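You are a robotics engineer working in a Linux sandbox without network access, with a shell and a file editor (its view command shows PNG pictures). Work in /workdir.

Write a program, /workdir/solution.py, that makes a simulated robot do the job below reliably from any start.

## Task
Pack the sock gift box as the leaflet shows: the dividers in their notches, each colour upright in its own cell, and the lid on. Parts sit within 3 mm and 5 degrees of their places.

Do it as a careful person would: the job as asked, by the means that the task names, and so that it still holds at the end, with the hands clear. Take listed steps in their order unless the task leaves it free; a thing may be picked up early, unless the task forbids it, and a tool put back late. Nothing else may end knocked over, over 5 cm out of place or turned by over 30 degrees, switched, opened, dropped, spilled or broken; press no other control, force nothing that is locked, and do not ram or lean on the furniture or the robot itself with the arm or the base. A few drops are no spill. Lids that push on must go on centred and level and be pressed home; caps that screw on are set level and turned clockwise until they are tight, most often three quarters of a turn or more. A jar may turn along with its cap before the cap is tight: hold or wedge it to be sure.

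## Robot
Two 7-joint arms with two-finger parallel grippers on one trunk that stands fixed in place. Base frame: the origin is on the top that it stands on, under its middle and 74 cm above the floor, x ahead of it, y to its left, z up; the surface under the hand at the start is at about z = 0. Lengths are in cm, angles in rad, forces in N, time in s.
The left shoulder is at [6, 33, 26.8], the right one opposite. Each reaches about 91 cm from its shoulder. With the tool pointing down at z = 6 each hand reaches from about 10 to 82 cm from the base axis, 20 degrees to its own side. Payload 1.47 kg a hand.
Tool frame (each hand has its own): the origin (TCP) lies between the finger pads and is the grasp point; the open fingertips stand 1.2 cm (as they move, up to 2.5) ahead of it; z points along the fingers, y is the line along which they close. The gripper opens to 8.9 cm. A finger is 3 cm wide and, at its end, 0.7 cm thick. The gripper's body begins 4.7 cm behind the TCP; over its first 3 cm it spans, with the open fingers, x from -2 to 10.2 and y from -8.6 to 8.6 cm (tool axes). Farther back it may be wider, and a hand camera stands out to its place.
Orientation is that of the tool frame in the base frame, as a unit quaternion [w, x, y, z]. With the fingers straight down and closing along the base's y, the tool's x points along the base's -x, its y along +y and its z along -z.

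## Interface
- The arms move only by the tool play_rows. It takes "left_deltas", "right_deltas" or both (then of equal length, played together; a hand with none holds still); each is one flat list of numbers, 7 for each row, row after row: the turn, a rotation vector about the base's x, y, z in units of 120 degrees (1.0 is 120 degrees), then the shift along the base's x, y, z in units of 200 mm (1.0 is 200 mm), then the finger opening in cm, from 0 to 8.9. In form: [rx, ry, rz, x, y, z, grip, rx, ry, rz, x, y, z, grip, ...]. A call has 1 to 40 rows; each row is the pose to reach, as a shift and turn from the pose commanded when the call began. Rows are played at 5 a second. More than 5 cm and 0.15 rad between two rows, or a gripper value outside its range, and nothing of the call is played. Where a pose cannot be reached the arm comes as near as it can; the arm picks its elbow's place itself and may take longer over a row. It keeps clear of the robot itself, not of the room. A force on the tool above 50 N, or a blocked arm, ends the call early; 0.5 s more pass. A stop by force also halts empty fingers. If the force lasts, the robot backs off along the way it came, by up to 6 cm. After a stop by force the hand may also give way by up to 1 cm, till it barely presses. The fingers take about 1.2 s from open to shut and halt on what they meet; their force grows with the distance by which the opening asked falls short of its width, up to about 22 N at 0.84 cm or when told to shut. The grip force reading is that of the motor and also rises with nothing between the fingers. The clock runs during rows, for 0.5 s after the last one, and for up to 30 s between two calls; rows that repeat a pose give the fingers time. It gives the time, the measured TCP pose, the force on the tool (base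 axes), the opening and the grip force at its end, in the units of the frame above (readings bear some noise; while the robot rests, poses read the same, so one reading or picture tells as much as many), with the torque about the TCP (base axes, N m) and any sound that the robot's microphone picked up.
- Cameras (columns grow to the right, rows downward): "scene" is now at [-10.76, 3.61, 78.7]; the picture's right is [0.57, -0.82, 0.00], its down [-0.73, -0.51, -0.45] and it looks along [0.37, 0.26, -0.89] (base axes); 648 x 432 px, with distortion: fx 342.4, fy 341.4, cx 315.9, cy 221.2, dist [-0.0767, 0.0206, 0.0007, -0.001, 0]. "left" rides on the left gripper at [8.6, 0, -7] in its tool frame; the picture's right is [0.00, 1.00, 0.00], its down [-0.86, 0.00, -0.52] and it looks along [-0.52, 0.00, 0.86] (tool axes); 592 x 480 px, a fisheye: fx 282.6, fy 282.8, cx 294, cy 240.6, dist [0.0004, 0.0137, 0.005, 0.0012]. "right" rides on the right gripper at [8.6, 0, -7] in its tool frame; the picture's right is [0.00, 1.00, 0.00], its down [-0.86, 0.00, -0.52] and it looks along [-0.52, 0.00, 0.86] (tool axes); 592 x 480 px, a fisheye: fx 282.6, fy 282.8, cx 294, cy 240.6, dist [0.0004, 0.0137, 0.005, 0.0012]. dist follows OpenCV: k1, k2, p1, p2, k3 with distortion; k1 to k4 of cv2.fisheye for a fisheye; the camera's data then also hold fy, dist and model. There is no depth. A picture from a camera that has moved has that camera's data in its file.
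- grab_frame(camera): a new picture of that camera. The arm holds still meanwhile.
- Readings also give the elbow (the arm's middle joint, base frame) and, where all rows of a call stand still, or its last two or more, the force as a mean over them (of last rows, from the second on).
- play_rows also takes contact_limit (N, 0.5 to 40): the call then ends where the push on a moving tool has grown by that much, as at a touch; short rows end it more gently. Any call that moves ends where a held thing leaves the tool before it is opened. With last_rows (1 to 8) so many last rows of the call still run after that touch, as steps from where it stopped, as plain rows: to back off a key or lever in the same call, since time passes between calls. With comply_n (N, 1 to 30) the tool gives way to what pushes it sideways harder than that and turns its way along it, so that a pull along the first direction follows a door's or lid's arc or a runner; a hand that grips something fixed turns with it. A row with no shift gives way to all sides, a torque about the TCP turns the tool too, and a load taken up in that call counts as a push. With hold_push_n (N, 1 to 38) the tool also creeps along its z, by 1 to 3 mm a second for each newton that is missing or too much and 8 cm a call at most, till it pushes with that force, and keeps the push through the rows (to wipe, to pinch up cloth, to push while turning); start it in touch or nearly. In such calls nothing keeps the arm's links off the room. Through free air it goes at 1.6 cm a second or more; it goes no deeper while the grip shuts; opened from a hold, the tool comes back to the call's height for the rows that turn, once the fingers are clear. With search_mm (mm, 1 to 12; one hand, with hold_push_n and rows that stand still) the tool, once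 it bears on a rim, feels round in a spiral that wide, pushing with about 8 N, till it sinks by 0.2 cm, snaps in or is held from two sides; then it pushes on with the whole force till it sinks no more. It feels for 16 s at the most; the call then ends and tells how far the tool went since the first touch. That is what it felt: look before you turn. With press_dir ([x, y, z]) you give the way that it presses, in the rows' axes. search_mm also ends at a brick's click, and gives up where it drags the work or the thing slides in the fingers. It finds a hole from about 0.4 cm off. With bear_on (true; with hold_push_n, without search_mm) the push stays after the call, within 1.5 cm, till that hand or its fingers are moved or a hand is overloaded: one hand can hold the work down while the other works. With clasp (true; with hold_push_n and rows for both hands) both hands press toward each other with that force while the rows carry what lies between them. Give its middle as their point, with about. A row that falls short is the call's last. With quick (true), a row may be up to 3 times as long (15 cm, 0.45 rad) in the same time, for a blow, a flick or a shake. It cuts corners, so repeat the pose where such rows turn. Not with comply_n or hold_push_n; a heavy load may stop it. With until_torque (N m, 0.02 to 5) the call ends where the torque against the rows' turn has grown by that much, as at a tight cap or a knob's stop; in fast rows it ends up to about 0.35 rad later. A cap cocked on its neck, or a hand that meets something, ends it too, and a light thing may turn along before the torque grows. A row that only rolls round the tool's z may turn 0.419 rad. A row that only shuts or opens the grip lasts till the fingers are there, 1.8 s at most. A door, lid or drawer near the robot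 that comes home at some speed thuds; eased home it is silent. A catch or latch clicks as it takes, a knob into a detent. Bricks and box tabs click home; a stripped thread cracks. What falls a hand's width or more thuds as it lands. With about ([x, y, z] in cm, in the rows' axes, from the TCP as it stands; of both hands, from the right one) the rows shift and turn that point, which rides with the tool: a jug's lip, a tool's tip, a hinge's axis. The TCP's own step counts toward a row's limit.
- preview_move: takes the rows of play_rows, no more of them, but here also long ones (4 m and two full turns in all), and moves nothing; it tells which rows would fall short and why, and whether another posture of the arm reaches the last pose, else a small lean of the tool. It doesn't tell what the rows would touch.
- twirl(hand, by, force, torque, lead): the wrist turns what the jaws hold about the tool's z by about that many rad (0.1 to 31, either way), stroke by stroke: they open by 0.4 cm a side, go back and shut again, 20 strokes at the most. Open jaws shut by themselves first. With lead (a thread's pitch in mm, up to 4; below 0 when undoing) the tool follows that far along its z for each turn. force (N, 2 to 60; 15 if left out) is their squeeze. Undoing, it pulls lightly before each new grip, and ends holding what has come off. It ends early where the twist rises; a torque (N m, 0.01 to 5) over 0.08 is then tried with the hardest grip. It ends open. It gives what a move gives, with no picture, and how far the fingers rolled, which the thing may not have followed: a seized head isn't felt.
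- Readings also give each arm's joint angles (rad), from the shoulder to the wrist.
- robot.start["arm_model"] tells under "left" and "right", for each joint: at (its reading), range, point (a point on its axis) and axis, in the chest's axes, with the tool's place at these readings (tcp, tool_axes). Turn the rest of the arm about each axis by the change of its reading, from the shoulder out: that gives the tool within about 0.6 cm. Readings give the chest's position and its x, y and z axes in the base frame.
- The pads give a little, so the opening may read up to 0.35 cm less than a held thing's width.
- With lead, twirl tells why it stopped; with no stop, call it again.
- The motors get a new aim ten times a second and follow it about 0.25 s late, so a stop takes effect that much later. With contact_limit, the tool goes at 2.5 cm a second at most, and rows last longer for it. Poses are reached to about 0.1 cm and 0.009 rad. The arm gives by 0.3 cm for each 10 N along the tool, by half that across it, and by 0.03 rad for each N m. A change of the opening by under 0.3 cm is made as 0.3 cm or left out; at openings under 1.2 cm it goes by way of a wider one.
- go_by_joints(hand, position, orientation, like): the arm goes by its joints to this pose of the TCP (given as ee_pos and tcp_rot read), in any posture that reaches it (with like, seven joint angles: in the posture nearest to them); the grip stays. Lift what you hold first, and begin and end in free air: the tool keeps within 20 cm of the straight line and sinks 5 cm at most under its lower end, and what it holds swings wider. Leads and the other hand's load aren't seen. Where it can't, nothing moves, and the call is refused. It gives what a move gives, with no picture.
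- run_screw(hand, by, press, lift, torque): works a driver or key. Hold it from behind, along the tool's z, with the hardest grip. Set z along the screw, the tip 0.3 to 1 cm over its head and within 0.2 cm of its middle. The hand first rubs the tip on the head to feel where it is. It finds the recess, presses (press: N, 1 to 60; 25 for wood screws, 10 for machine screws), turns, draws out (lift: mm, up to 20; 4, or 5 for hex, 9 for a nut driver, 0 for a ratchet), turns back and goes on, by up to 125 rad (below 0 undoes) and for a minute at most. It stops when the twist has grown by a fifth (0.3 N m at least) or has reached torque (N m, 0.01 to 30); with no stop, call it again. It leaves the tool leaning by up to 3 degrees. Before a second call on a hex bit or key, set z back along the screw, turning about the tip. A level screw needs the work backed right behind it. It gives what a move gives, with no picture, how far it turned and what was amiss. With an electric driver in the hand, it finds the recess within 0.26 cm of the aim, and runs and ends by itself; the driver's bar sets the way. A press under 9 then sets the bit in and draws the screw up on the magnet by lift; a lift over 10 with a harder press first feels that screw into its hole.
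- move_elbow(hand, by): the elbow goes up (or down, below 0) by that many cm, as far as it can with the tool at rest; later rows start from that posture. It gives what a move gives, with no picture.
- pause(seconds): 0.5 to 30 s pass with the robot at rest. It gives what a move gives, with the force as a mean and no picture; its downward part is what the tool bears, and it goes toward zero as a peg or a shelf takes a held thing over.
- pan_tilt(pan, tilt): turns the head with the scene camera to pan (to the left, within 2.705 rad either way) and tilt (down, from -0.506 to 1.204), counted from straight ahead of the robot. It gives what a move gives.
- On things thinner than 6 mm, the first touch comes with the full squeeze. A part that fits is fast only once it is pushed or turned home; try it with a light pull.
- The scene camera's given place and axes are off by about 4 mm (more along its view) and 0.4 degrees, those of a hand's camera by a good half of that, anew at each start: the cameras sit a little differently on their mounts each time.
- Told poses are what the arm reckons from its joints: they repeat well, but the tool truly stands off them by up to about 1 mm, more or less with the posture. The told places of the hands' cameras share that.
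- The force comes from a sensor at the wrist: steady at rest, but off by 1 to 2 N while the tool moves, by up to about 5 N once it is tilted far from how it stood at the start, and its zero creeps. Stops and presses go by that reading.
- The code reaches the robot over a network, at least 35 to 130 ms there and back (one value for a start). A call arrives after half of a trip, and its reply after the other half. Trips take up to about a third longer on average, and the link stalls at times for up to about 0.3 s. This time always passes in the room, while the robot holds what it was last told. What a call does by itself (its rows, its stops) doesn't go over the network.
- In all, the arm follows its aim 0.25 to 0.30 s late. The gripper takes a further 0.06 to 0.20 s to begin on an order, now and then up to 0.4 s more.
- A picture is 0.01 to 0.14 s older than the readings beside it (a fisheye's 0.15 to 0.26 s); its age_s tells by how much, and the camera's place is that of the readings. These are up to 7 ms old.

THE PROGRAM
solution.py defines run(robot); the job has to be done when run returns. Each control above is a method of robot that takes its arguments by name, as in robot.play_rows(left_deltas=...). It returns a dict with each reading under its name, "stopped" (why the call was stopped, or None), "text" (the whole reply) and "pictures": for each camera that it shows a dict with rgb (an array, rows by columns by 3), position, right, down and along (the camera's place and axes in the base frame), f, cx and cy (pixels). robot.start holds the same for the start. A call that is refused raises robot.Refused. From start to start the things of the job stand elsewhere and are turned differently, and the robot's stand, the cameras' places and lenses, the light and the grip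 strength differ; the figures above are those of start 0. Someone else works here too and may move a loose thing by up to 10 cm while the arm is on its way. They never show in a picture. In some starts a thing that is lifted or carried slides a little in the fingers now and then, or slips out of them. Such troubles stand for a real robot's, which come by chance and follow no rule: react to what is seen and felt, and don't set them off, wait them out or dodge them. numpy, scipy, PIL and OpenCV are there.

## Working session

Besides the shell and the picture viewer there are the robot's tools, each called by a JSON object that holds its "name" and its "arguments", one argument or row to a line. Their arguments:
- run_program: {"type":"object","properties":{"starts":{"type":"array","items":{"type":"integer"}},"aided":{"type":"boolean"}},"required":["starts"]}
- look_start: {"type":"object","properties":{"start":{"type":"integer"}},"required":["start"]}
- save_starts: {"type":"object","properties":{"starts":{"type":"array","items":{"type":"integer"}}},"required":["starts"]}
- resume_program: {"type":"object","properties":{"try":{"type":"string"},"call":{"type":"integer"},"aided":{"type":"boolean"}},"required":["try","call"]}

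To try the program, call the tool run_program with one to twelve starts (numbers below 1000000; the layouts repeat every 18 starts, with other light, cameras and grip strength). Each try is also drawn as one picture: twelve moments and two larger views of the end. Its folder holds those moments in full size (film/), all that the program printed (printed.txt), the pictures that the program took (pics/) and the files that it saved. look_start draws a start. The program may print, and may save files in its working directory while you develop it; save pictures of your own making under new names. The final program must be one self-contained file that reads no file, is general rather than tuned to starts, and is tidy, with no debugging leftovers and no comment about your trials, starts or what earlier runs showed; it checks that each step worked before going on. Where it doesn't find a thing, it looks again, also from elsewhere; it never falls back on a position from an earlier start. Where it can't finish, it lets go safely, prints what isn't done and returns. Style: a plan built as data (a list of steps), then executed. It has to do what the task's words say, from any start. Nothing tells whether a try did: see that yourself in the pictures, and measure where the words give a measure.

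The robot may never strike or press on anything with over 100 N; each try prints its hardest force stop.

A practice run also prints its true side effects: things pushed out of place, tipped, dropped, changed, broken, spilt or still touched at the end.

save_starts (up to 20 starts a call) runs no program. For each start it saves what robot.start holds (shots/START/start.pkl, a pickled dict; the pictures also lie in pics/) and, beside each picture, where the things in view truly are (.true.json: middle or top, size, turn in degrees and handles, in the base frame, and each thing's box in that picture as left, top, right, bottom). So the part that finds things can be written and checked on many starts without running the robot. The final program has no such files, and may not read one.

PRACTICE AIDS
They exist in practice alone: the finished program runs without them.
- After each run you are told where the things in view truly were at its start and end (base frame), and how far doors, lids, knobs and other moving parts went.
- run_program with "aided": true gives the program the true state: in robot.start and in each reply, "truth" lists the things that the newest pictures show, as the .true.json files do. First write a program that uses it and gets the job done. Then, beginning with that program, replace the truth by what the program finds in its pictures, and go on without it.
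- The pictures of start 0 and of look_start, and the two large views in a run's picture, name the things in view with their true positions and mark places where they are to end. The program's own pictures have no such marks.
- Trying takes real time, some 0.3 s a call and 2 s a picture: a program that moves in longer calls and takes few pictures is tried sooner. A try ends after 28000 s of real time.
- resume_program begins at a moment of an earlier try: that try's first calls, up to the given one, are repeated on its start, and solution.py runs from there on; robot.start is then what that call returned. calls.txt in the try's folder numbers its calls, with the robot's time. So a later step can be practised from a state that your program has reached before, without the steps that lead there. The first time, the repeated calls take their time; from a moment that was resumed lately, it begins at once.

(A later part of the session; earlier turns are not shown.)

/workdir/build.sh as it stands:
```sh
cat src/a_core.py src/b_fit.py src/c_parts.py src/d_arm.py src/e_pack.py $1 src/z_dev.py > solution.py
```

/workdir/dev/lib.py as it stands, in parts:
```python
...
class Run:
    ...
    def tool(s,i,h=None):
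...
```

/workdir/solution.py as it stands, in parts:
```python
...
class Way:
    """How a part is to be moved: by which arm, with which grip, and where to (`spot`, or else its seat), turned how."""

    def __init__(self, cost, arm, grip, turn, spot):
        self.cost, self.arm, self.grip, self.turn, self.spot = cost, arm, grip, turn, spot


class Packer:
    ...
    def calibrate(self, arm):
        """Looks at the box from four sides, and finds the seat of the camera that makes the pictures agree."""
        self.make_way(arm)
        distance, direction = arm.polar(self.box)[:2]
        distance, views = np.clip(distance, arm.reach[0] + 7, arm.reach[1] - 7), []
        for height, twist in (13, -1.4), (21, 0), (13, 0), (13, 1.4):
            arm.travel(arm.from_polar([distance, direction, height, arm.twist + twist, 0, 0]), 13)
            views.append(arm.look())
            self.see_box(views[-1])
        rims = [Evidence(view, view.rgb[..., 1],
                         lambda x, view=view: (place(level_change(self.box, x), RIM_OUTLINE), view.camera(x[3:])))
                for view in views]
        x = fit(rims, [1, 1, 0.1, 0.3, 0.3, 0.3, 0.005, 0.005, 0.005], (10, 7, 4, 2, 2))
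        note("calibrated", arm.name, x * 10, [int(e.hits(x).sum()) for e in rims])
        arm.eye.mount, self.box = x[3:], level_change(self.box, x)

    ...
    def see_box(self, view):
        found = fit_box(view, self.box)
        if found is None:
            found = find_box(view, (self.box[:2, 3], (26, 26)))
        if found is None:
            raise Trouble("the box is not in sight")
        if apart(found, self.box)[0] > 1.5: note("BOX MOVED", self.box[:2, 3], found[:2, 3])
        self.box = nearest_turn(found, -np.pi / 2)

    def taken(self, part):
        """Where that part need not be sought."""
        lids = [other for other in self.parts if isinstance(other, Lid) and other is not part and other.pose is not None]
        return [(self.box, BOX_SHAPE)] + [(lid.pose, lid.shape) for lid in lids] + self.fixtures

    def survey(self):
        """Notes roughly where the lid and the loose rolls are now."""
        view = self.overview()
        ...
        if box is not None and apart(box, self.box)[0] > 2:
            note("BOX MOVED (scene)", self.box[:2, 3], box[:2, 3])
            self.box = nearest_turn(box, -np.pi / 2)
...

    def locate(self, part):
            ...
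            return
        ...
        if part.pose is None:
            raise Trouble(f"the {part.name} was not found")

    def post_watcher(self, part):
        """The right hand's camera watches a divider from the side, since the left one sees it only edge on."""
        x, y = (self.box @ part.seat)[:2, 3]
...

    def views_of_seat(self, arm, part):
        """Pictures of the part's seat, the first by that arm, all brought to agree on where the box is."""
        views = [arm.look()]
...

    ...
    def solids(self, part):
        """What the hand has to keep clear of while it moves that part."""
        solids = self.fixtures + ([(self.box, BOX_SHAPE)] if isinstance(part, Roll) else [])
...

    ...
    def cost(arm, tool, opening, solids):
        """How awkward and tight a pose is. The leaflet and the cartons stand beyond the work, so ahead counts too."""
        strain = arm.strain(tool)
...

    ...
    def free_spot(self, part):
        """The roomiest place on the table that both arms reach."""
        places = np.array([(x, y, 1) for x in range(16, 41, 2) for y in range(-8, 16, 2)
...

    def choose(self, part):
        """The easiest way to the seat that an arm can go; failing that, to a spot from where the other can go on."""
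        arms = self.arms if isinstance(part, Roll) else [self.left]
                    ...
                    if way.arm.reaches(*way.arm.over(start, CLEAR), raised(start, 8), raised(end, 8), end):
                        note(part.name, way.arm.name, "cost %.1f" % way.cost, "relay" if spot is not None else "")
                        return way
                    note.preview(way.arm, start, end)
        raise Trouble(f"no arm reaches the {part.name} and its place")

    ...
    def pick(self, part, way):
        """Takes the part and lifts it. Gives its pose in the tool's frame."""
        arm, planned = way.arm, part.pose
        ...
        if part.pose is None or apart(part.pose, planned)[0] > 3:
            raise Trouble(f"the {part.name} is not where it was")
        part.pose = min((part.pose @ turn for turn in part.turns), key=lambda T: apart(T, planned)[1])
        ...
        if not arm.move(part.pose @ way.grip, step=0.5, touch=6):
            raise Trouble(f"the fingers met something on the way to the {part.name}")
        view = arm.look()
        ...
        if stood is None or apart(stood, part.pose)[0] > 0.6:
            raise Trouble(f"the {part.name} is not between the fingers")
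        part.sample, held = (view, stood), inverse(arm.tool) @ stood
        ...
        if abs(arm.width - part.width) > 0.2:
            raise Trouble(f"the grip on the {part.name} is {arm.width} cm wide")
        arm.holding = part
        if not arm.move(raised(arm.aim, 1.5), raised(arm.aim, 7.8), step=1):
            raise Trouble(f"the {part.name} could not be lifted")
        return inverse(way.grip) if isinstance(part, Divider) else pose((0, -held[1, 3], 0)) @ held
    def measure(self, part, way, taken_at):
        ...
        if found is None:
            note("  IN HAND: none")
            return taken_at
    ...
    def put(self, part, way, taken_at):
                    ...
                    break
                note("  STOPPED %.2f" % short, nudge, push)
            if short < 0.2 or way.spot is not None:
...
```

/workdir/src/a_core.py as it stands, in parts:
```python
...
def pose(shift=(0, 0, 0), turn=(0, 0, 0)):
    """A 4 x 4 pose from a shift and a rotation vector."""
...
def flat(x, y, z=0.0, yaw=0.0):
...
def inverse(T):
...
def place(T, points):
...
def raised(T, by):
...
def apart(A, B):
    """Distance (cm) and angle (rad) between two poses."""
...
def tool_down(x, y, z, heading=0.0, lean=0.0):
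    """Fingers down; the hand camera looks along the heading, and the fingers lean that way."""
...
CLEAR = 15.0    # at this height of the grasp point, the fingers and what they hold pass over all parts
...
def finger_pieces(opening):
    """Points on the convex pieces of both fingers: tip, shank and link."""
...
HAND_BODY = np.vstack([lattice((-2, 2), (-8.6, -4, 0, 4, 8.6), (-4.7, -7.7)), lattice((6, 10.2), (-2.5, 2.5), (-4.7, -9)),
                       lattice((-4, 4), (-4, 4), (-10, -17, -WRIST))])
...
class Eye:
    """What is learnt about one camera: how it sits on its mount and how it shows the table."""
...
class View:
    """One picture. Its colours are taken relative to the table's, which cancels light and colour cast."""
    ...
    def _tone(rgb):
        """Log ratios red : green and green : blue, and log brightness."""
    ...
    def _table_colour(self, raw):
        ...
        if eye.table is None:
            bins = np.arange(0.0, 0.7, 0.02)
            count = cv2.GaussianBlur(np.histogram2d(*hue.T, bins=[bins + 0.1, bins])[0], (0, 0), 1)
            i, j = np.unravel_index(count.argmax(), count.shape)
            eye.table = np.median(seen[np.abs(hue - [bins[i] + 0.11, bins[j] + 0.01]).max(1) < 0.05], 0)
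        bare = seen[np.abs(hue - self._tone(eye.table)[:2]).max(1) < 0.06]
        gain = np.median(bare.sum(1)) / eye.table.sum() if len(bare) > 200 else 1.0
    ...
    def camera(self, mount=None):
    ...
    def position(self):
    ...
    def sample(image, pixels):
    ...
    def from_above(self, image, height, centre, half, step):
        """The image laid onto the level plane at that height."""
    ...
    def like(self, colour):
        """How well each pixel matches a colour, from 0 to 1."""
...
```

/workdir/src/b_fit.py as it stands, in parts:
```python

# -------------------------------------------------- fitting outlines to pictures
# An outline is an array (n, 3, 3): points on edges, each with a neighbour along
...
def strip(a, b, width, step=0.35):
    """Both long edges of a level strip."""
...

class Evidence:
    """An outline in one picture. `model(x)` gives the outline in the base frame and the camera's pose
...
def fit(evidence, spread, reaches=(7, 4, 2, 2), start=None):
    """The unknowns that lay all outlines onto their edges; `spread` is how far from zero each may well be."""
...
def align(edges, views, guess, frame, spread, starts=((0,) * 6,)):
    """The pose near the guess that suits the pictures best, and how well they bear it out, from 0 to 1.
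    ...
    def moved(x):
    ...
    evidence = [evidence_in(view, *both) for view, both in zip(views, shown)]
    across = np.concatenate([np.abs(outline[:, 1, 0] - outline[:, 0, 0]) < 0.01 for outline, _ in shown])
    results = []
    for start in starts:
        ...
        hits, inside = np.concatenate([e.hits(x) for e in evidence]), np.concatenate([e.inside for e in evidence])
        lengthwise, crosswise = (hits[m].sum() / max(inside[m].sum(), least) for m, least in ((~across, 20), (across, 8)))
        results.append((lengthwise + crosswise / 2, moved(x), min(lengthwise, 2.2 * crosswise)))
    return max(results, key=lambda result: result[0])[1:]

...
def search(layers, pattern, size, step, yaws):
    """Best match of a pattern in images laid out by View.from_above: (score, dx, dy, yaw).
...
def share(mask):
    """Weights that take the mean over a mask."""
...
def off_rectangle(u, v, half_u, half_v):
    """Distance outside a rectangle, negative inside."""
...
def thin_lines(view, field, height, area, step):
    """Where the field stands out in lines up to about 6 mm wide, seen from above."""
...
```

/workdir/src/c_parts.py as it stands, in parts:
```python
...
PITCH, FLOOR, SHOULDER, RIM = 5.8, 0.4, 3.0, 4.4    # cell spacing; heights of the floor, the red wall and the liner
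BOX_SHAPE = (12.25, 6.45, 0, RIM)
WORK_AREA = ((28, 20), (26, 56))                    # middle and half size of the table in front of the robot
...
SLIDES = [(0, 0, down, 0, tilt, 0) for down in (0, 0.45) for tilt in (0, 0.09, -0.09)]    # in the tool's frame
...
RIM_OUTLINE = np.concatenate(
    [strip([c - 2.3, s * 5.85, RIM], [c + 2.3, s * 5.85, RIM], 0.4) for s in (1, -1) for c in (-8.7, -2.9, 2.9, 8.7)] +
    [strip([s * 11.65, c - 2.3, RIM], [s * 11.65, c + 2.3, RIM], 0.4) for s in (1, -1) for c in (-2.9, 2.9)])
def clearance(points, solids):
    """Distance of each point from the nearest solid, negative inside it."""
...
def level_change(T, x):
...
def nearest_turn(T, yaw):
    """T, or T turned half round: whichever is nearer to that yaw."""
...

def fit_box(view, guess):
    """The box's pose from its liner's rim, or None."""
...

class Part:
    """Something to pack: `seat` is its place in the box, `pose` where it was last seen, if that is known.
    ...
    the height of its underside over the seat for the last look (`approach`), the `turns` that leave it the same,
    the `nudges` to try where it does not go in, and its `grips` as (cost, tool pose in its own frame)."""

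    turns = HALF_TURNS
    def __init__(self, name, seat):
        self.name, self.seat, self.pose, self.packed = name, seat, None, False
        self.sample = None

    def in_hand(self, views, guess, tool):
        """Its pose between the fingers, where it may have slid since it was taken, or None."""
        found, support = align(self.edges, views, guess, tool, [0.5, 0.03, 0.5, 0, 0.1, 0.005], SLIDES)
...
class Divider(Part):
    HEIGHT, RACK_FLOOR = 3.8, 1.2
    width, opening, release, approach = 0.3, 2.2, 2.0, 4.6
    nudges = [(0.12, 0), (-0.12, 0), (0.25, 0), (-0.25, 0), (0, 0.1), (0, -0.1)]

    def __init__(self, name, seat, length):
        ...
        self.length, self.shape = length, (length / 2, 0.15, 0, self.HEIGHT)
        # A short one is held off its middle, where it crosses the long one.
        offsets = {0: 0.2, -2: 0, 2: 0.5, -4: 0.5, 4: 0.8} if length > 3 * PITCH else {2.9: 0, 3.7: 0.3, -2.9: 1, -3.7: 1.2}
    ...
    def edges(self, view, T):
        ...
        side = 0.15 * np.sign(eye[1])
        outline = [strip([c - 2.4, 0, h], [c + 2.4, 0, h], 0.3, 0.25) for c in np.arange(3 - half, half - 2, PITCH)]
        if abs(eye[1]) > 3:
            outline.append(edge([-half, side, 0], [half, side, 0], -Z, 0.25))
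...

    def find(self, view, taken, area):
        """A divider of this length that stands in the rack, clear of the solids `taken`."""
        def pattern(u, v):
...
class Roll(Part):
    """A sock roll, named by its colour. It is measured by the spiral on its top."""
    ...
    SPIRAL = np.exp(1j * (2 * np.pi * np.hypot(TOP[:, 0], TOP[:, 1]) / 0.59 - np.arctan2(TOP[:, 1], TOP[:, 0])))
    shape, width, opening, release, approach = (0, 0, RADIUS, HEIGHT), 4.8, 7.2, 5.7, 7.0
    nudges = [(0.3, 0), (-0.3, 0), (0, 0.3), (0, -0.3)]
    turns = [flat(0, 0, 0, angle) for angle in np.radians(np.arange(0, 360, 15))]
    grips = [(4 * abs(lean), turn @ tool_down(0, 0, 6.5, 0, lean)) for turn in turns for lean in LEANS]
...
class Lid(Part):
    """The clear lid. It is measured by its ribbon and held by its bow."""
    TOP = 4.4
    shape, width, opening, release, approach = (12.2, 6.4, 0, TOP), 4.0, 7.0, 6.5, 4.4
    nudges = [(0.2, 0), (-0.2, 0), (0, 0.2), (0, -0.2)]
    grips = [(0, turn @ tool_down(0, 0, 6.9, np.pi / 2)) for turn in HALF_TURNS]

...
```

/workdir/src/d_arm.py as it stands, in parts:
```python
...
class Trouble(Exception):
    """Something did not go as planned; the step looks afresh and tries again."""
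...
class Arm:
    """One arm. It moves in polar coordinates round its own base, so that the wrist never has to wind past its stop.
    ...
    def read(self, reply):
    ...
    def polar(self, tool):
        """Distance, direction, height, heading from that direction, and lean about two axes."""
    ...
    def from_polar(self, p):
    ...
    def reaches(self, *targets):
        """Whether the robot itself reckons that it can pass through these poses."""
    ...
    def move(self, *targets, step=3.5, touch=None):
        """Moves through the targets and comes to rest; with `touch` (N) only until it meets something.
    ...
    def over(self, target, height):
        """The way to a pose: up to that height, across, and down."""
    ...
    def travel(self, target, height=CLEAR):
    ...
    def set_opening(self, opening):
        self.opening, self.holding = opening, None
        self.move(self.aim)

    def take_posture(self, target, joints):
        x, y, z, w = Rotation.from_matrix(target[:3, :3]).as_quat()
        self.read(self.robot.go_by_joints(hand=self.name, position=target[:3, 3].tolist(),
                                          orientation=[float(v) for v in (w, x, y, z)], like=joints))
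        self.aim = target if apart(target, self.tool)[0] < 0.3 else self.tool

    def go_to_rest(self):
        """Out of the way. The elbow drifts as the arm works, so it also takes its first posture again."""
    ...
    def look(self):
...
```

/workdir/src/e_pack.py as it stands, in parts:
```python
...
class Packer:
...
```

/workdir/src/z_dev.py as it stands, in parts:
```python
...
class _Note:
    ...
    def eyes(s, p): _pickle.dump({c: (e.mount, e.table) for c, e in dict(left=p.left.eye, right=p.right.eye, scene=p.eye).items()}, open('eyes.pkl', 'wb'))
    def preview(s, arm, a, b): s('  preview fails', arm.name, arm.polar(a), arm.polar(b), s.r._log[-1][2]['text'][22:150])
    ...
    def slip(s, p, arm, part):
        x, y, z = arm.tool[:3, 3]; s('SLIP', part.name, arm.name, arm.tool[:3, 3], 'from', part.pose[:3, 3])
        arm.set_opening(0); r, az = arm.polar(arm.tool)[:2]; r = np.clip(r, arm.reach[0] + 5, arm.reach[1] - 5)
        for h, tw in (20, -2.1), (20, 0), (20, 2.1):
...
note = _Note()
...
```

View /workdir/out/z.png

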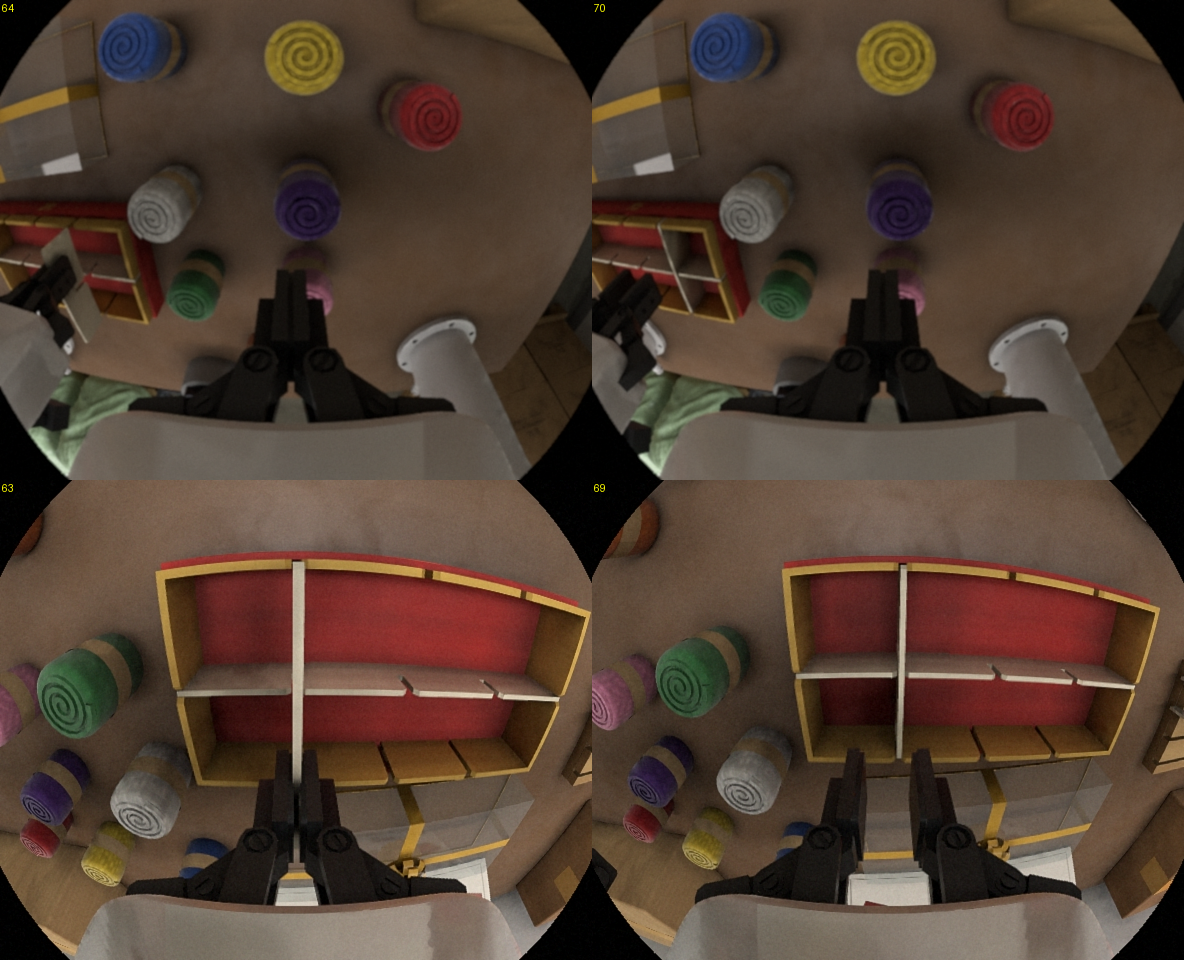

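```bash
cd /workdir && cat > dev/exp3.py <<'E'
def run(robot):
    p=Packer(robot,[]); L,R=p.arms
    def show(tag):
        R.look(); print(tag, L.tool[:3,3], L.width, [(t['name'],t['centre'],t['yaw'],t['tilt']) for t in robot.truth if t['name']=='sock box' or t['name'].startswith('short') and t['centre'][1]<20])
    show('start'); L.look()
    for o in (.7,1.2,2.0):
        L.set_opening(o); show(o); L.look()
    L.move(raised(L.aim,1)); show('up1')
    L.move(raised(L.aim,6),step=1.2); show('up7')
E
sh build.sh dev/exp3.py; sed -n 64,70p runs/012_start3/calls.txt | cut -c1-150
```

```text
64 132.1 s grab_frame
65 133.5 s play_rows
66 139.4 s play_rows
67 141.0 s play_rows
68 143.2 s play_rows
69 143.2 s grab_frame
70 143.3 s grab_frame
```

{"name": "resume_program", "arguments": {
  "try": "runs/012_start3",
  "call": 66,
  "aided": true
}}

```text
start 3: the program ran to its end; ended at 148 s after 15 calls; force stops 0; side effects: none; picture: runs/013_start3/film.png
truly, at the start (base frame, cm): sock box middle [23.2, 15.5, 2.2], turned -95.0 degrees; long divider middle [35.5, 44.6, 3.1], turned -92.0 degrees; short divider middle [25.3, 44.9, 3.1], turned -92.0 degrees; short divider middle [28.7, 44.8, 3.1], turned -92.0 degrees; short divider middle [32.1, 44.7, 3.1], turned -92.0 degrees; red sock roll middle [37.0, -20.8, 3.1], turned -75.0 degrees; orange sock roll middle [9.0, -8.1, 3.1], turned -51.0 degrees; yellow sock roll middle [40.1, -12.5, 3.1], turned 22.0 degrees; green sock roll middle [21.1, -2.5, 3.1], turned 43.0 degrees; white sock roll middle [29.9, -1.4, 3.1], turned 96.0 degrees; blue sock roll middle [42.1, -1.3, 3.1], turned 170.0 degrees; pink sock roll middle [21.3, -12.9, 3.1], turned 169.0 degrees; purple sock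 roll middle [30.0, -12.8, 3.1], turned -115.0 degrees; sock box lid middle [40.4, 17.7, 3.2], turned -91.0 degrees; leaflet middle [60.6, 12.4, 13.3], turned -90.0 degrees; slotted block middle [30.4, 44.7, 1.2], turned -92.0 degrees
truly, at the end (base frame, cm): sock box middle [23.3, 15.8, 2.2], turned -95.0 degrees; long divider middle [23.3, 15.8, 2.3], turned -95.0 degrees; short divider middle [25.3, 44.9, 3.1], turned -92.0 degrees; short divider middle [28.7, 44.8, 3.1], turned -92.0 degrees; short divider middle [22.8, 10.0, 2.3], turned 175.0 degrees; red sock roll middle [37.0, -20.8, 3.1], turned -75.0 degrees; orange sock roll middle [9.0, -8.1, 3.1], turned -51.0 degrees; yellow sock roll middle [40.1, -12.5, 3.1], turned 22.0 degrees; green sock roll middle [21.1, -2.5, 3.1], turned 43.0 degrees; white sock roll middle [29.9, -1.4, 3.1], turned 96.0 degrees; blue sock roll middle [42.1, -1.3, 3.1], turned 170.0 degrees; pink sock roll middle [21.3, -12.9, 3.1], turned 169.0 degrees; purple sock roll middle [30.0, -12.8, 3.1], turned -115.0 degrees; sock box lid middle [40.4, 17.7, 3.2], turned -91.0 degrees; leaflet middle [60.6, 12.4, 13.3], turned -90.0 degrees; slotted block middle [30.4, 44.7, 1.2], turned -92.0 degrees
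start [25.54  9.62  4.59] 0.27 [('sock box', [23.2, 15.6, 2.2], -95.0, 0), ('short divider', [22.7, 9.8, 2.3], 175.0, 0)]
0.7 [25.55  9.61  4.61] 0.66 [('sock box', [23.3, 15.8, 2.2], -95.0, 0), ('short divider', [22.8, 10.0, 2.3], 175.0, 0)]
1.2 [25.55  9.61  4.61] 1.21 [('sock box', [23.3, 15.8, 2.2], -95.0, 0), ('short divider', [22.8, 10.0, 2.3], 175.0, 0)]
2.0 [25.55  9.62  4.6 ] 1.99 [('sock box', [23.3, 15.8, 2.2], -95.0, 0), ('short divider', [22.8, 10.0, 2.3], 175.0, 0)]
up1 [25.53  9.61  5.58] 1.99 [('sock box', [23.3, 15.8, 2.2], -95.0, 0), ('short divider', [22.8, 10.0, 2.3], 175.0, 0)]
up7 [25.53  9.59 11.59] 1.99 [('sock box', [23.3, 15.8, 2.2], -95.0, 0), ('short divider', [22.8, 10.0, 2.3], 175.0, 0)]
cpu 1
```

```bash
cd /workdir && cat > dev/t1.py <<'E'
from lib import *
for n in '10_0 10_1 10_2 10_3 12_0 12_1 12_3 12_4'.split():
    r=Run(n); print(n,[(c,e.table.round(),View._tone(e.table)[:2].round(2)) for c,e in r.eyes.items()])
E
python dev/t1.py | sed 's/array//g; s/, dtype=float32//g'; python dev/calls.py 12_0 0 30 | grep pic;  python dev/mont.py 12_0 3 .6 21 23 25 27 236 9
```

```text
10_0 [('left', ([98., 87., 76.]), ([0.13, 0.13])), ('right', ([93., 70., 53.]), ([0.28, 0.28])), ('scene', ([85., 67., 50.]), ([0.24, 0.28]))]
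10_1 [('left', ([97., 78., 59.]), ([0.22, 0.27])), ('right', ([82., 67., 52.]), ([0.2 , 0.25])), ('scene', ([91., 72., 53.]), ([0.24, 0.29]))]
10_2 [('left', ([81., 63., 49.]), ([0.25, 0.25])), ('right', ([95., 74., 59.]), ([0.24, 0.23])), ('scene', ([94., 73., 56.]), ([0.25, 0.26]))]
10_3 [('left', ([104.,  83.,  66.]), ([0.23, 0.22])), ('right', ([95., 75., 59.]), ([0.24, 0.24])), ('scene', ([92., 76., 61.]), ([0.19, 0.23]))]
12_0 [('left', ([110.,  96.,  84.]), ([0.13, 0.13])), ('right', ([93., 70., 53.]), ([0.28, 0.28])), ('scene', ([85., 67., 50.]), ([0.24, 0.28]))]
12_1 [('left', ([97., 78., 60.]), ([0.22, 0.26])), ('right', ([82., 67., 52.]), ([0.19, 0.26])), ('scene', ([92., 73., 55.]), ([0.23, 0.28]))]
12_3 [('left', ([98., 78., 62.]), ([0.23, 0.23])), ('right', ([95., 74., 59.]), ([0.24, 0.24])), ('scene', ([93., 76., 60.]), ([0.2 , 0.23]))]
12_4 [('left', ([83., 62., 45.]), ([0.29, 0.32])), ('right', ([103.,  80.,  60.]), ([0.25, 0.29])), ('scene', ([98., 78., 59.]), ([0.23, 0.29]))]
7 pic scene
9 pic right
11 pic right
13 pic right
15 pic right
21 pic left
23 pic left
25 pic left
27 pic left
30 pic scene
```

View /workdir/out/z.png

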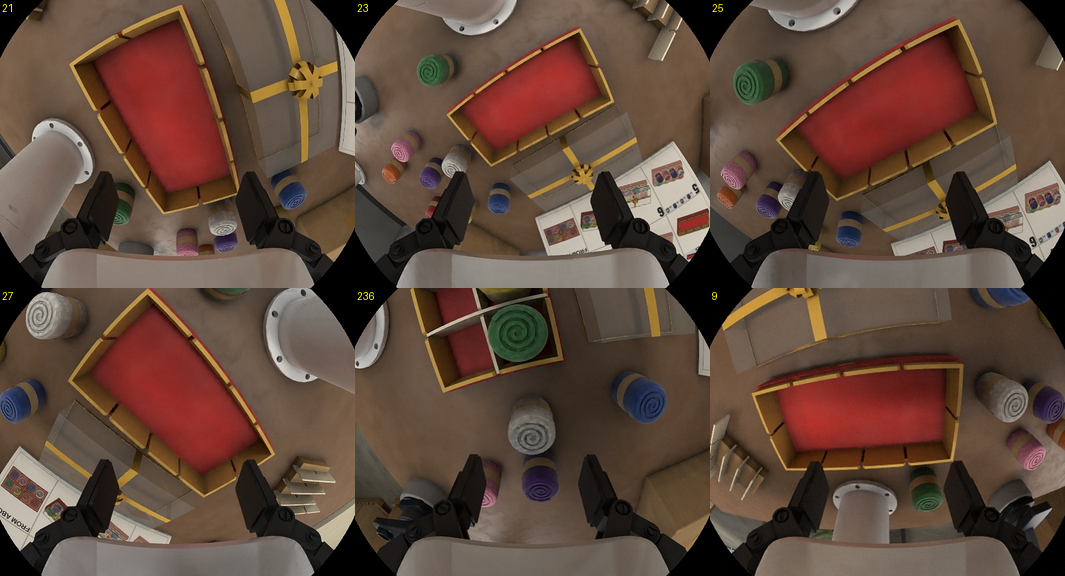

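```bash
cd /workdir && cp -r src src_v2 && python - <<'E'
import re
def sub(f,a,b,n=1):
    s=open(f).read(); assert a in s,(f,a); open(f,'w').write(s.replace(a,b,n))
f='src/a_core.py'
sub(f,"""            bins = np.arange(0.0, 0.7, 0.02)
            count = cv2.GaussianBlur(np.histogram2d(*hue.T, bins=[bins + 0.1, bins])[0], (0, 0), 1)
            i, j = np.unravel_index(count.argmax(), count.shape)
            eye.table = np.median(seen[np.abs(hue - [bins[i] + 0.11, bins[j] + 0.01]).max(1) < 0.05], 0)
""","""            browns = np.arange(0.12, 0.6, 0.02)
            count = cv2.GaussianBlur(np.histogram2d(*hue.T, bins=[browns, browns])[0], (0, 0), 1)
            commonest = browns[list(np.unravel_index(count.argmax(), count.shape))] + 0.01
            eye.table = np.median(seen[np.abs(hue - commonest).max(1) < 0.05], 0)
""")
f='src/c_parts.py'
s=open(f).read()
a=s.index('def fit_box'); b=s.index('class Part:')
s=s[:a]+'''def in_sight(view, points, solids):
    """Which of the points those solids do not hide."""
    rays = points + np.geomspace(0.01, 0.8, 24)[:, None, None] * (view.position() - points)
    return clearance(rays, solids).min(0) > 0.1


class Box:
    """The box, measured by its liner's rim and by the dividers among its `contents`."""

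    def __init__(self):
        self.pose, self.contents = None, []

    def solid(self):
        return self.pose, BOX_SHAPE

    def holds(self, T):
        return clearance(raised(T, 1)[None, :3, 3], [self.solid()])[0] < 0

    def refine(self, view, guess, covers=()):
        """Its pose near the guess, or None. `covers` are solids that may hide some of it."""
        tops = [place(part.seat, part.top) for part in self.contents if isinstance(part, Divider)]
        rolls = [(guess @ part.seat, part.shape) for part in self.contents if isinstance(part, Roll)]
        outline = np.concatenate([RIM_OUTLINE, *tops])
        outline = outline[in_sight(view, place(guess, outline[:, 0]), rolls + list(covers))]
        rim = Evidence(view, view.rgb[..., 1], lambda x: (place(level_change(guess, x), outline) + x[3] * Z, view.camera()))
        x = fit([rim], [1, 1, 0.1, 0.03])
        hits, across = rim.hits(x), crosswise(outline)
        if hits.sum() < max(50, 0.4 * rim.inside.sum()) or min(hits[across].sum(), hits[~across].sum()) < 10:
            return None
        return level_change(guess, x)

    def find(self, view, area=WORK_AREA, covers=()):
        def pattern(u, v):
            d = off_rectangle(u, v, 11.65, 5.85)
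            return share(np.abs(d) < 0.4) - share(np.abs(d - 1.6) < 0.4), 0.3 * (share(d < -1) - share(np.abs(d - 2.5) < 0.5))

        gold = view.like("liner") * view.rgb[..., 1]
        layers = thin_lines(view, gold, RIM, area, 0.4), view.from_above(view.like("floor"), RIM, *area, 0.4)
        score, dx, dy, yaw = search(layers, pattern, 16.5, 0.4, np.radians(np.arange(-180, 0, 2.5)))
        guess = nearest_turn(flat(area[0][0] + dx, area[0][1] + dy, 0, yaw), -np.pi / 2)
        return self.refine(view, guess, covers) if score > 0.2 else None

    def see(self, view, covers=()):
        """Its pose in that view, even if it has been moved, or None."""
        found = None if self.pose is None else self.refine(view, self.pose, covers)
        return self.find(view, WORK_AREA, covers) if found is None else found


'''+s[b:]
open(f,'w').write(s)
sub(f,'''    the `nudges` to try where it does not go in, and its `grips` as (cost, tool pose in its own frame)."""
''','''    its `entry` as poses over the seat, the `pushes` (N) that seat it, the `nudges` to try where it does not go in,
    and its `grips` as (cost, tool pose in its own frame)."""
''')
sub(f,'''        self.name, self.seat, self.pose, self.packed = name, seat, None, False
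        self.sample = None
''','''        self.name, self.seat, self.pose = name, seat, None

    def at_grip(self, view, guess):
        """Its pose between the open fingers, or None if it is not there."""
        return guess

    def seated(self, views, seat):
        """Its pose near its seat, or None."""
        return self.refine(views[0], seat)
''')
sub(f,'''    width, opening, release, approach = 0.3, 2.2, 2.0, 4.6
    nudges = [(0.12, 0), (-0.12, 0), (0.25, 0), (-0.25, 0), (0, 0.1), (0, -0.1)]
''','''    width, opening, release, approach, pushes = 0.3, 2.2, 2.0, 4.8, (4, 7)
    nudges = [(0, 0), (0.1, 0.1), (-0.1, -0.1), (0.1, -0.1), (-0.1, 0.1)]
''')
sub(f,'''        # A short one is held''','''        self.top = np.concatenate([strip([c - 2.4, 0, self.HEIGHT], [c + 2.4, 0, self.HEIGHT], 0.3, 0.25)
                                   for c in np.arange(3 - length / 2, length / 2 - 2, PITCH)])
        # One end dips past the red wall's ledge and feels for that wall; then the other end has room to follow.
        dip = 0.8 / length
        self.entry = [pose((x, 0, z), (0, tilt, 0)) for x, z, tilt in (
            (-0.25, 4.6, dip), (-0.25, 2.6, dip), (0.3, 2.6, dip), (0.3, 2.2, 0), (0.2, 2.2, 0))]
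        # A short one is held''')
sub(f,'''        outline = [strip([c - 2.4, 0, h], [c + 2.4, 0, h], 0.3, 0.25) for c in np.arange(3 - half, half - 2, PITCH)]
''','''        outline = [self.top]
''')
sub(f,'''    def find(self, view, taken, area):
        """A divider of this length''','''    def seated(self, views, seat):
        """The notches hide its ends, so only its top is measured."""
        found, support = align(lambda view, T: (self.top, view.rgb[..., 2]), views, seat, seat, [0, 0.1, 0.3, 0, 0.05, 0.01], SLIDES[:3])
        note("    support %.2f" % support)
        return found if support > 0.4 else None

    def find(self, view, taken, area):
        """A divider of this length''')
sub(f,'''    shape, width, opening, release, approach = (0, 0, RADIUS, HEIGHT), 4.8, 7.2, 5.7, 7.0
    nudges = [(0.3, 0), (-0.3, 0), (0, 0.3), (0, -0.3)]
''','''    shape, width, opening, release, approach, pushes = (0, 0, RADIUS, HEIGHT), 4.8, 7.2, 5.7, 7.0, (5,)
    entry, nudges = [flat(0, 0, 4.4)], [(0, 0), (0.3, 0), (-0.3, 0), (0, 0.3), (0, -0.3)]
''')
sub(f,'''    def in_hand(self, views, guess, tool):
        """Matches its top''','''    def at_grip(self, view, guess):
        self.sample = view, self.refine(view, guess)
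        return self.sample[1]

    def in_hand(self, views, guess, tool):
        """Matches its top''')
sub(f,'''    shape, width, opening, release, approach = (12.2, 6.4, 0, TOP), 4.0, 7.0, 6.5, 4.4
    nudges = [(0.2, 0), (-0.2, 0), (0, 0.2), (0, -0.2)]
''','''    shape, width, opening, release, approach, pushes = (12.2, 6.4, 0, TOP), 4.0, 7.0, 6.5, 4.4, (4, 10)
    entry, nudges = [flat(0, 0, 1.8)], [(0, 0), (0.2, 0), (-0.2, 0), (0, 0.2), (0, -0.2)]
''')
f='src/b_fit.py'
sub(f,'''class Evidence:''','''def crosswise(outline):
    """Which points lie on edges that do not run along x."""
    return np.abs(outline[:, 1, 0] - outline[:, 0, 0]) < 0.01


class Evidence:''')
sub(f,'''    across = np.concatenate([np.abs(outline[:, 1, 0] - outline[:, 0, 0]) < 0.01 for outline, _ in shown])
''','''    across = np.concatenate([crosswise(outline) for outline, _ in shown])
''')
sub(f,'''        lengthwise, crosswise = (hits[m].sum() / max(inside[m].sum(), least) for m, least in ((~across, 20), (across, 8)))
        results.append((lengthwise + crosswise / 2, moved(x), min(lengthwise, 2.2 * crosswise)))
''','''        sides, ends = (hits[m].sum() / max(inside[m].sum(), least) for m, least in ((~across, 20), (across, 8)))
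        results.append((sides + ends / 2, moved(x), min(sides, 2.2 * ends) if across.any() else sides))
''')
f='src/d_arm.py'
sub(f,'''        self.opening, self.holding = opening, None
        self.move(self.aim)
''','''        self.opening, self.holding = opening, None
        self.move(self.aim)

    def let_go(self, opening):
        """Eases the grip first: a thing can cling to one finger through the first stroke."""
        self.set_opening(self.width + 0.4)
        self.set_opening(opening)
''')
E
cat > src/e_pack.py <<'E'


# ------------------------------------------------------------------- packing

LOOKOUTS = [tool_down(24, 54, 21), tool_down(24, 56, 21, np.pi / 2), tool_down(34, 50, 21), tool_down(30, 25, 21)]


class Way:
    """How a part is to be moved: by which arm, with which grip, and where to (`spot`, or else its seat), turned how.

    Once the part is taken, `source` is the tool's pose at that moment and `held` the part's pose in the tool's frame."""

    def __init__(self, cost, arm, grip, turn, spot):
        self.cost, self.arm, self.grip, self.turn, self.spot = cost, arm, grip, turn, spot
        self.source = self.held = None


class Packer:
    def __init__(self, robot, parts):
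        self.robot, self.parts, self.box, self.eye, self.way = robot, parts, Box(), Eye(), None
        self.left = Arm(robot, "left", (13, 49), np.radians(-25), (30, np.radians(80), 22))
        self.right = Arm(robot, "right", (24, 69), -np.pi, (32, np.radians(-15), 28))
        self.arms = self.left, self.right
        self.fixtures = [(flat(*arm.base), (0, 0, 6, 40)) for arm in self.arms] + [(flat(0, 0), (0, 0, 4, 80))]

    # Getting ready

    def get_ready(self):
        """Brings both arms into their working postures, clear of the scene camera's sight."""
        for arm in self.arms:
            arm.move(raised(arm.aim, max(0, 33 - arm.aim[2, 3])))
        self.right.take_posture(self.right.rest, [-0.26, -0.3, 0, 2.2, 0, 1.3, 0])
        self.left.take_posture(tool_down(12, 68, 33), [-1.4, -0.3, 0, 2.2, 0, 1.3, 1.7])
        self.left.take_posture(self.left.rest, [-1.4, 0, 0, 2.4, 2.8, -0.9, 0])    # wrist turned over, to reach close in
        for arm in self.arms:
            arm.rest_joints = arm.joints
        self.robot.pan_tilt(pan=0.4, tilt=1.1)

    def find_box(self):
        self.survey()
        for lookout in reversed(LOOKOUTS):
            if self.box.pose is not None:
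                return
            self.left.travel(lookout)
            self.box.pose = self.box.find(self.left.look())
        raise Trouble("the box was not found")

    def calibrate(self, arm):
        """Looks at the box from four sides, and finds the seat of the camera that makes the pictures agree."""
        self.make_way(arm)
        distance, direction = arm.polar(self.box.pose)[:2]
        distance, views, first = np.clip(distance, arm.reach[0] + 7, arm.reach[1] - 7), [], None
        for height, twist in (22, 0), (13, -1.4), (13, 0), (13, 1.4):
            arm.travel(arm.from_polar([distance, direction, height, arm.twist + twist, 0, 0]), 13)
            views.append(arm.look())
            self.see_box(views[-1])
            first = self.box.pose if first is None else first
        if apart(first, self.box.pose)[0] > 1.2:
            raise Trouble("the box has been moved")
        rims = [Evidence(view, view.rgb[..., 1],
                         lambda x, view=view: (place(level_change(self.box.pose, x), RIM_OUTLINE), view.camera(x[3:])))
                for view in views]
        x = fit(rims, [1, 1, 0.1, 0.3, 0.3, 0.3, 0.005, 0.005, 0.005], (10, 7, 4, 2, 2))
        note("calibrated", arm.name, x * 10, [int(e.hits(x).sum()) for e in rims])
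        if any(rim.hits(x).sum() < 0.6 * rim.inside.sum() for rim in rims):
            raise Trouble(f"the {arm.name} camera's pictures of the box do not agree")
        arm.eye.mount, self.box.pose = x[3:], level_change(self.box.pose, x)
        note.eyes(self)

    def make_way(self, working=None):
        for arm in self.arms:
            if arm is not working:
                arm.go_to_rest()

    # Looking

    def overview(self):
        self.make_way()
        return View(self.robot.grab_frame(camera="scene")["pictures"]["scene"], self.eye)

    def see_box(self, view):
        arm = self.way and self.way.arm
        covers = [(arm.tool @ self.way.held, arm.holding.shape)] if arm and isinstance(arm.holding, Roll) else []
        found = self.box.see(view, covers)
        if found is None:
            self.survey()
            raise Trouble("the box is not in sight")
        if apart(found, self.box.pose)[0] > 1.5: note("BOX MOVED", self.box.pose[:2, 3], found[:2, 3])
        self.box.pose = found

    def taken(self, part):
        """Where that part need not be sought."""
        lids = [other for other in self.parts if isinstance(other, Lid) and other is not part and other.pose is not None]
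        return [self.box.solid()] + [(lid.pose, lid.shape) for lid in lids] + self.fixtures

    def survey(self):
        """Notes roughly where the box, the lid and the loose rolls are now."""
        view = self.overview()
        box = self.box.see(view)
        if box is not None and (self.box.pose is None or apart(box, self.box.pose)[0] > 1.5):
            if self.box.pose is not None: note("BOX MOVED (scene)", self.box.pose[:2, 3], box[:2, 3])
            self.box.pose = box
        for part in reversed(self.parts) if self.box.pose is not None else ():
            if part not in self.box.contents and not isinstance(part, Divider):
                found = part.find(view, self.taken(part), WORK_AREA)
                if found is not None and (part.pose is None or apart(found, part.pose)[0] > 2):
                    if part.pose is not None: note("MOVED (scene)", part.name, part.pose[:2, 3], found[:2, 3])
                    part.pose = found

    def locate(self, part):
        if part.pose is not None and self.box.holds(part.pose):
            return
        if not isinstance(part, Divider):
            self.survey()
        for k, lookout in enumerate(LOOKOUTS):
            if part.pose is not None:
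                return
            if k:
                self.make_way(self.left)
            self.left.travel(lookout)
            part.pose = part.find(self.left.look(), self.taken(part), WORK_AREA)
        if part.pose is None:
            raise Trouble(f"the {part.name} was not found")

    def post_watcher(self, part):
        """The right hand's camera watches a divider from the side, since the left one sees it only edge on."""
        x, y = (self.box.pose @ part.seat)[:2, 3]
        post = tool_down(x + 7, y - 21.5, 16, np.pi)
        if isinstance(part, Divider) and apart(post, self.right.aim)[0] > 2:
            self.right.opening = 0
            self.right.move(*self.right.over(post, CLEAR))

    def views_of_seat(self, arm, part):
        """Pictures of the part's seat, the first by that arm, all brought to agree on where the box is."""
        views = [arm.look()]
        self.see_box(views[0])
        if isinstance(part, Divider):
            self.post_watcher(part)
            views.append(self.right.look())
            box = self.box.refine(views[1], self.box.pose)
            if box is not None:
                views[1].told = self.box.pose @ inverse(box) @ views[1].told
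        return views

    # Choosing a way

    def solids(self, part):
        """What the hand has to keep clear of while it moves that part."""
        solids = self.fixtures + ([self.box.solid()] if isinstance(part, Roll) else [])
        for other in self.parts:
            if other in self.box.contents:
                solids = solids + ([(self.box.pose @ other.seat, other.shape)] if isinstance(other, Roll) else [])
            elif other is not part and other.pose is not None:
                solids = solids + [(other.pose, other.shape)]
        return solids

    @staticmethod
    def cost(arm, tool, opening, solids):
        """How awkward and tight a pose is. The leaflet and the cartons stand beyond the work, so ahead counts too."""
        strain = arm.strain(tool)
        if strain == np.inf:
            return strain
        body = place(tool, HAND_BODY)
        gap, room = clearance(place(tool, np.vstack(finger_pieces(opening))), solids).min(), clearance(body, solids).min()
        if min(gap, room) < 0:
            return np.inf
        return strain + 3 * max(0, 0.8 - gap) + 0.3 * max(0, 3 - room) + 0.4 * max(0, body[:, 0].max() - 43)

    def goal(self, part, way):
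        return (self.box.pose @ part.seat if way.spot is None else way.spot) @ way.turn

    def opening_for(self, part):
        return part.release if self.box.holds(part.pose) else part.opening

    def ways(self, part, arm, spot):
        solids, ways = self.solids(part), []
        picks = [(cost + self.cost(arm, part.pose @ grip, self.opening_for(part), solids), grip) for cost, grip in part.grips]
        for cost, grip in sorted(picks, key=lambda pick: pick[0])[:30]:
            for turn in part.turns if cost < np.inf else ():
                way = Way(cost, arm, grip, turn, spot)
                end = self.goal(part, way) @ grip
                way.cost += self.cost(arm, end, part.release, solids) + 0.1 * abs(arm.polar(part.pose @ grip) - arm.polar(end))[3]
                if way.cost < np.inf:
                    ways.append(way)
        return sorted(ways, key=lambda way: way.cost)

    def free_spot(self, part):
        """The roomiest place on the table that both arms reach."""
        places = np.array([(x, y, 1) for x in range(16, 41, 2) for y in range(-8, 16, 2)
                           if np.linalg.norm((x, y) - self.left.base) < 42])
        room = np.minimum(clearance(places, self.solids(part) + [self.box.solid()]), 9)
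        return flat(*places[np.argmax(room - 0.02 * np.linalg.norm(places - part.pose[:3, 3], axis=1)), :2])

    def choose(self, part):
        """The easiest way to the seat that an arm can go; failing that, to a spot from where the other can go on."""
        arms = self.arms if isinstance(part, Roll) else [self.left]
        for spot in [None, self.free_spot(part)] if isinstance(part, Roll) else [None]:
            for ways in sorted(filter(None, (self.ways(part, arm, spot) for arm in arms)), key=lambda ways: ways[0].cost):
                for way in ways[:48:8]:
                    start, end = part.pose @ way.grip, self.goal(part, way) @ way.grip
                    if way.arm.reaches(*way.arm.over(start, CLEAR), raised(start, 8), raised(end, 8), end):
                        note(part.name, way.arm.name, "cost %.1f" % way.cost, "relay" if spot is not None else "")
                        return way
                    note.preview(way.arm, start, end)
        raise Trouble(f"no arm reaches the {part.name} and its place")

    # Moving a part

    def pick(self, part, way):
        """Takes the part and lifts it."""
        arm, planned = way.arm, part.pose
        arm.opening = self.opening_for(part)
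        arm.travel(raised(planned @ way.grip, 6), 13)
        self.post_watcher(part)
        view = arm.look()
        part.pose = part.refine(view, planned)
        if part.pose is None:
            part.pose = part.find(view, self.taken(part), (planned[:2, 3], (22, 22)))
        if part.pose is None or apart(part.pose, planned)[0] > 3:
            raise Trouble(f"the {part.name} is not where it was")
        part.pose = min((part.pose @ turn for turn in part.turns), key=lambda T: apart(T, planned)[1])
        arm.move(raised(part.pose @ way.grip, 5))
        if not arm.move(part.pose @ way.grip, step=0.5, touch=6):
            raise Trouble(f"the fingers met something on the way to the {part.name}")
        stood = part.at_grip(arm.look(), part.pose)
        if stood is None or apart(stood, part.pose)[0] > 0.25: note("  at grip", None if stood is None else (inverse(part.pose) @ stood)[:3, 3])
        if stood is None or apart(stood, part.pose)[0] > 0.6:
            raise Trouble(f"the {part.name} is not between the fingers")
        arm.set_opening(0)
        if abs(arm.width - part.width) > 0.2:
            raise Trouble(f"the grip on the {part.name} is {arm.width} cm wide")
        held = inverse(arm.aim) @ stood
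        way.source, way.held = arm.aim, pose((0, -(held @ way.grip)[1, 3], 0)) @ held
        arm.holding, self.way = part, way
        if not arm.move(raised(arm.aim, 1.5), raised(arm.aim, 7.8), step=1):
            raise Trouble(f"the {part.name} could not be lifted")

    def hover(self, part, way):
        """Brings the part over its place. Gives its pose in the tool's frame, seen together with the box."""
        arm, held = way.arm, way.held
        for _ in range(4):
            end = self.goal(part, way) @ inverse(held)
            far = np.linalg.norm((end - arm.aim)[:2, 3]) > 2
            arm.travel(raised(end, part.approach), end[2, 3] + 7.4 if far else 0)
            if way.spot is not None:
                break
            found = part.in_hand(self.views_of_seat(arm, part), arm.tool @ way.held, arm.tool)
            if found is None: note("  IN HAND: none")
            else: note.in_hand(part, arm, found, way.held)
            held = held if found is None else inverse(arm.tool) @ found
            shift, turn = apart(self.goal(part, way) @ inverse(held), end)
            if shift < 0.5 and turn < 0.03:
                break
        return held

    def lower(self, part, way, held, nudge):
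        """Lowers the part along its entry and pushes it home. Tells whether it got there."""
        arm = way.arm
        entry = [self.goal(part, way) @ flat(*nudge) @ T @ inverse(held) for T in part.entry]
        end = raised(entry[-1], -part.entry[-1][2, 3])
        if not arm.move(entry[0], step=0.6, touch=5):
            note("  STOPPED early", arm.tool[2, 3] - end[2, 3])
            return False
        for T in entry[1:]:
            if not any(arm.move(T, step=0.18, touch=push) for push in part.pushes):
                note("  STOPPED in entry", arm.tool[:3, 3] - T[:3, 3], arm.tool[2, 3] - end[2, 3])
                return False
        for push in part.pushes:
            arm.move(raised(end, -0.6), step=0.18, touch=push)
            if arm.tool[2, 3] - end[2, 3] > 0.2: note("  STOPPED %.2f" % (arm.tool[2, 3] - end[2, 3]), nudge, push)
        return arm.tool[2, 3] - end[2, 3] < 0.3

    def put(self, part, way):
        for nudge in part.nudges:
            held = self.hover(part, way)
            if self.lower(part, way, held, nudge):
                part.pose = way.arm.tool @ held
                return self.release(part, way.arm)
        raise Trouble(f"the {part.name} does not go in")

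    @staticmethod
    def release(part, arm):
        arm.let_go(part.release)
        arm.move(raised(arm.aim, 7), step=1.2)

    def check(self, part, arm):
        views = self.views_of_seat(arm, part)
        seat = self.box.pose @ part.seat
        part.pose = part.seated(views, seat)
        note.check(part, seat, part.pose)
        if part.pose is None or apart(part.pose, seat)[0] > 0.22:
            raise Trouble(f"the {part.name} does not sit right")
        self.box.contents.append(part)

    # The steps

    def pack(self, part):
        while part not in self.box.contents:
            if not any(arm.holding for arm in self.arms):
                self.locate(part)
                self.pick(part, self.choose(part))
            self.put(part, self.way)
            if self.way.spot is None:
                self.check(part, self.way.arm)

    def back_off(self, trouble):
        """Opens empty fingers and takes the hands up, out of the parts."""
        for arm in self.arms:
            if arm.holding and isinstance(trouble, Slipped):
                note.slip(self, arm, arm.holding)
            if not arm.holding and arm.aim[2, 3] < 12:
                arm.let_go(max(arm.width + 0.8, 2))
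            arm.move(raised(arm.aim, max(0, CLEAR - arm.aim[2, 3])))

    def attempt(self, action, *arguments):
        for _ in range(5):
            try:
                action(*arguments)
                return True
            except Trouble as trouble:
                note("TROUBLE", trouble)
                self.back_off(trouble)
        return False


ROWS = {0.5: ("red", "orange", "yellow", "green"), -0.5: ("white", "blue", "pink", "purple")}


def run(robot):
    parts = [Divider("long divider", flat(0, 0, FLOOR), 23.5)]
    parts += [Divider("short divider", flat(x * PITCH, 0, FLOOR, np.pi / 2), 11.9) for x in (1, 0, -1)]
    parts += [Roll(colour, flat((k - 1.5) * PITCH, y * PITCH, FLOOR)) for y, row in ROWS.items() for k, colour in enumerate(row)]
    parts += [Lid("lid", flat(0, 0, SHOULDER))]
    packer = Packer(robot, parts)
    plan = [(packer.get_ready,), (packer.find_box,), (packer.calibrate, packer.right), (packer.calibrate, packer.left), (packer.survey,)]
    plan += [(packer.pack, part) for part in parts] + [(packer.overview,)]
    for step in plan:
        if not packer.attempt(*step):
            note("FAILED", step[0].__name__, [getattr(a, "name", "") for a in step[1:]])
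            print("FAILED")
            if not isinstance(step[-1], Roll): break
E
python - <<'E'
f='/workdir/src/z_dev.py'; s=open(f).read()
s=s.replace("""'from', part.pose[:3, 3])
""","""'from', part.pose[:3, 3]); part.pose = None
""")
open(f,'w').write(s)
E
sh build.sh && python -c "import solution" && python -m pyflakes solution.py 2>/dev/null | head
```

```text
(no output)
```

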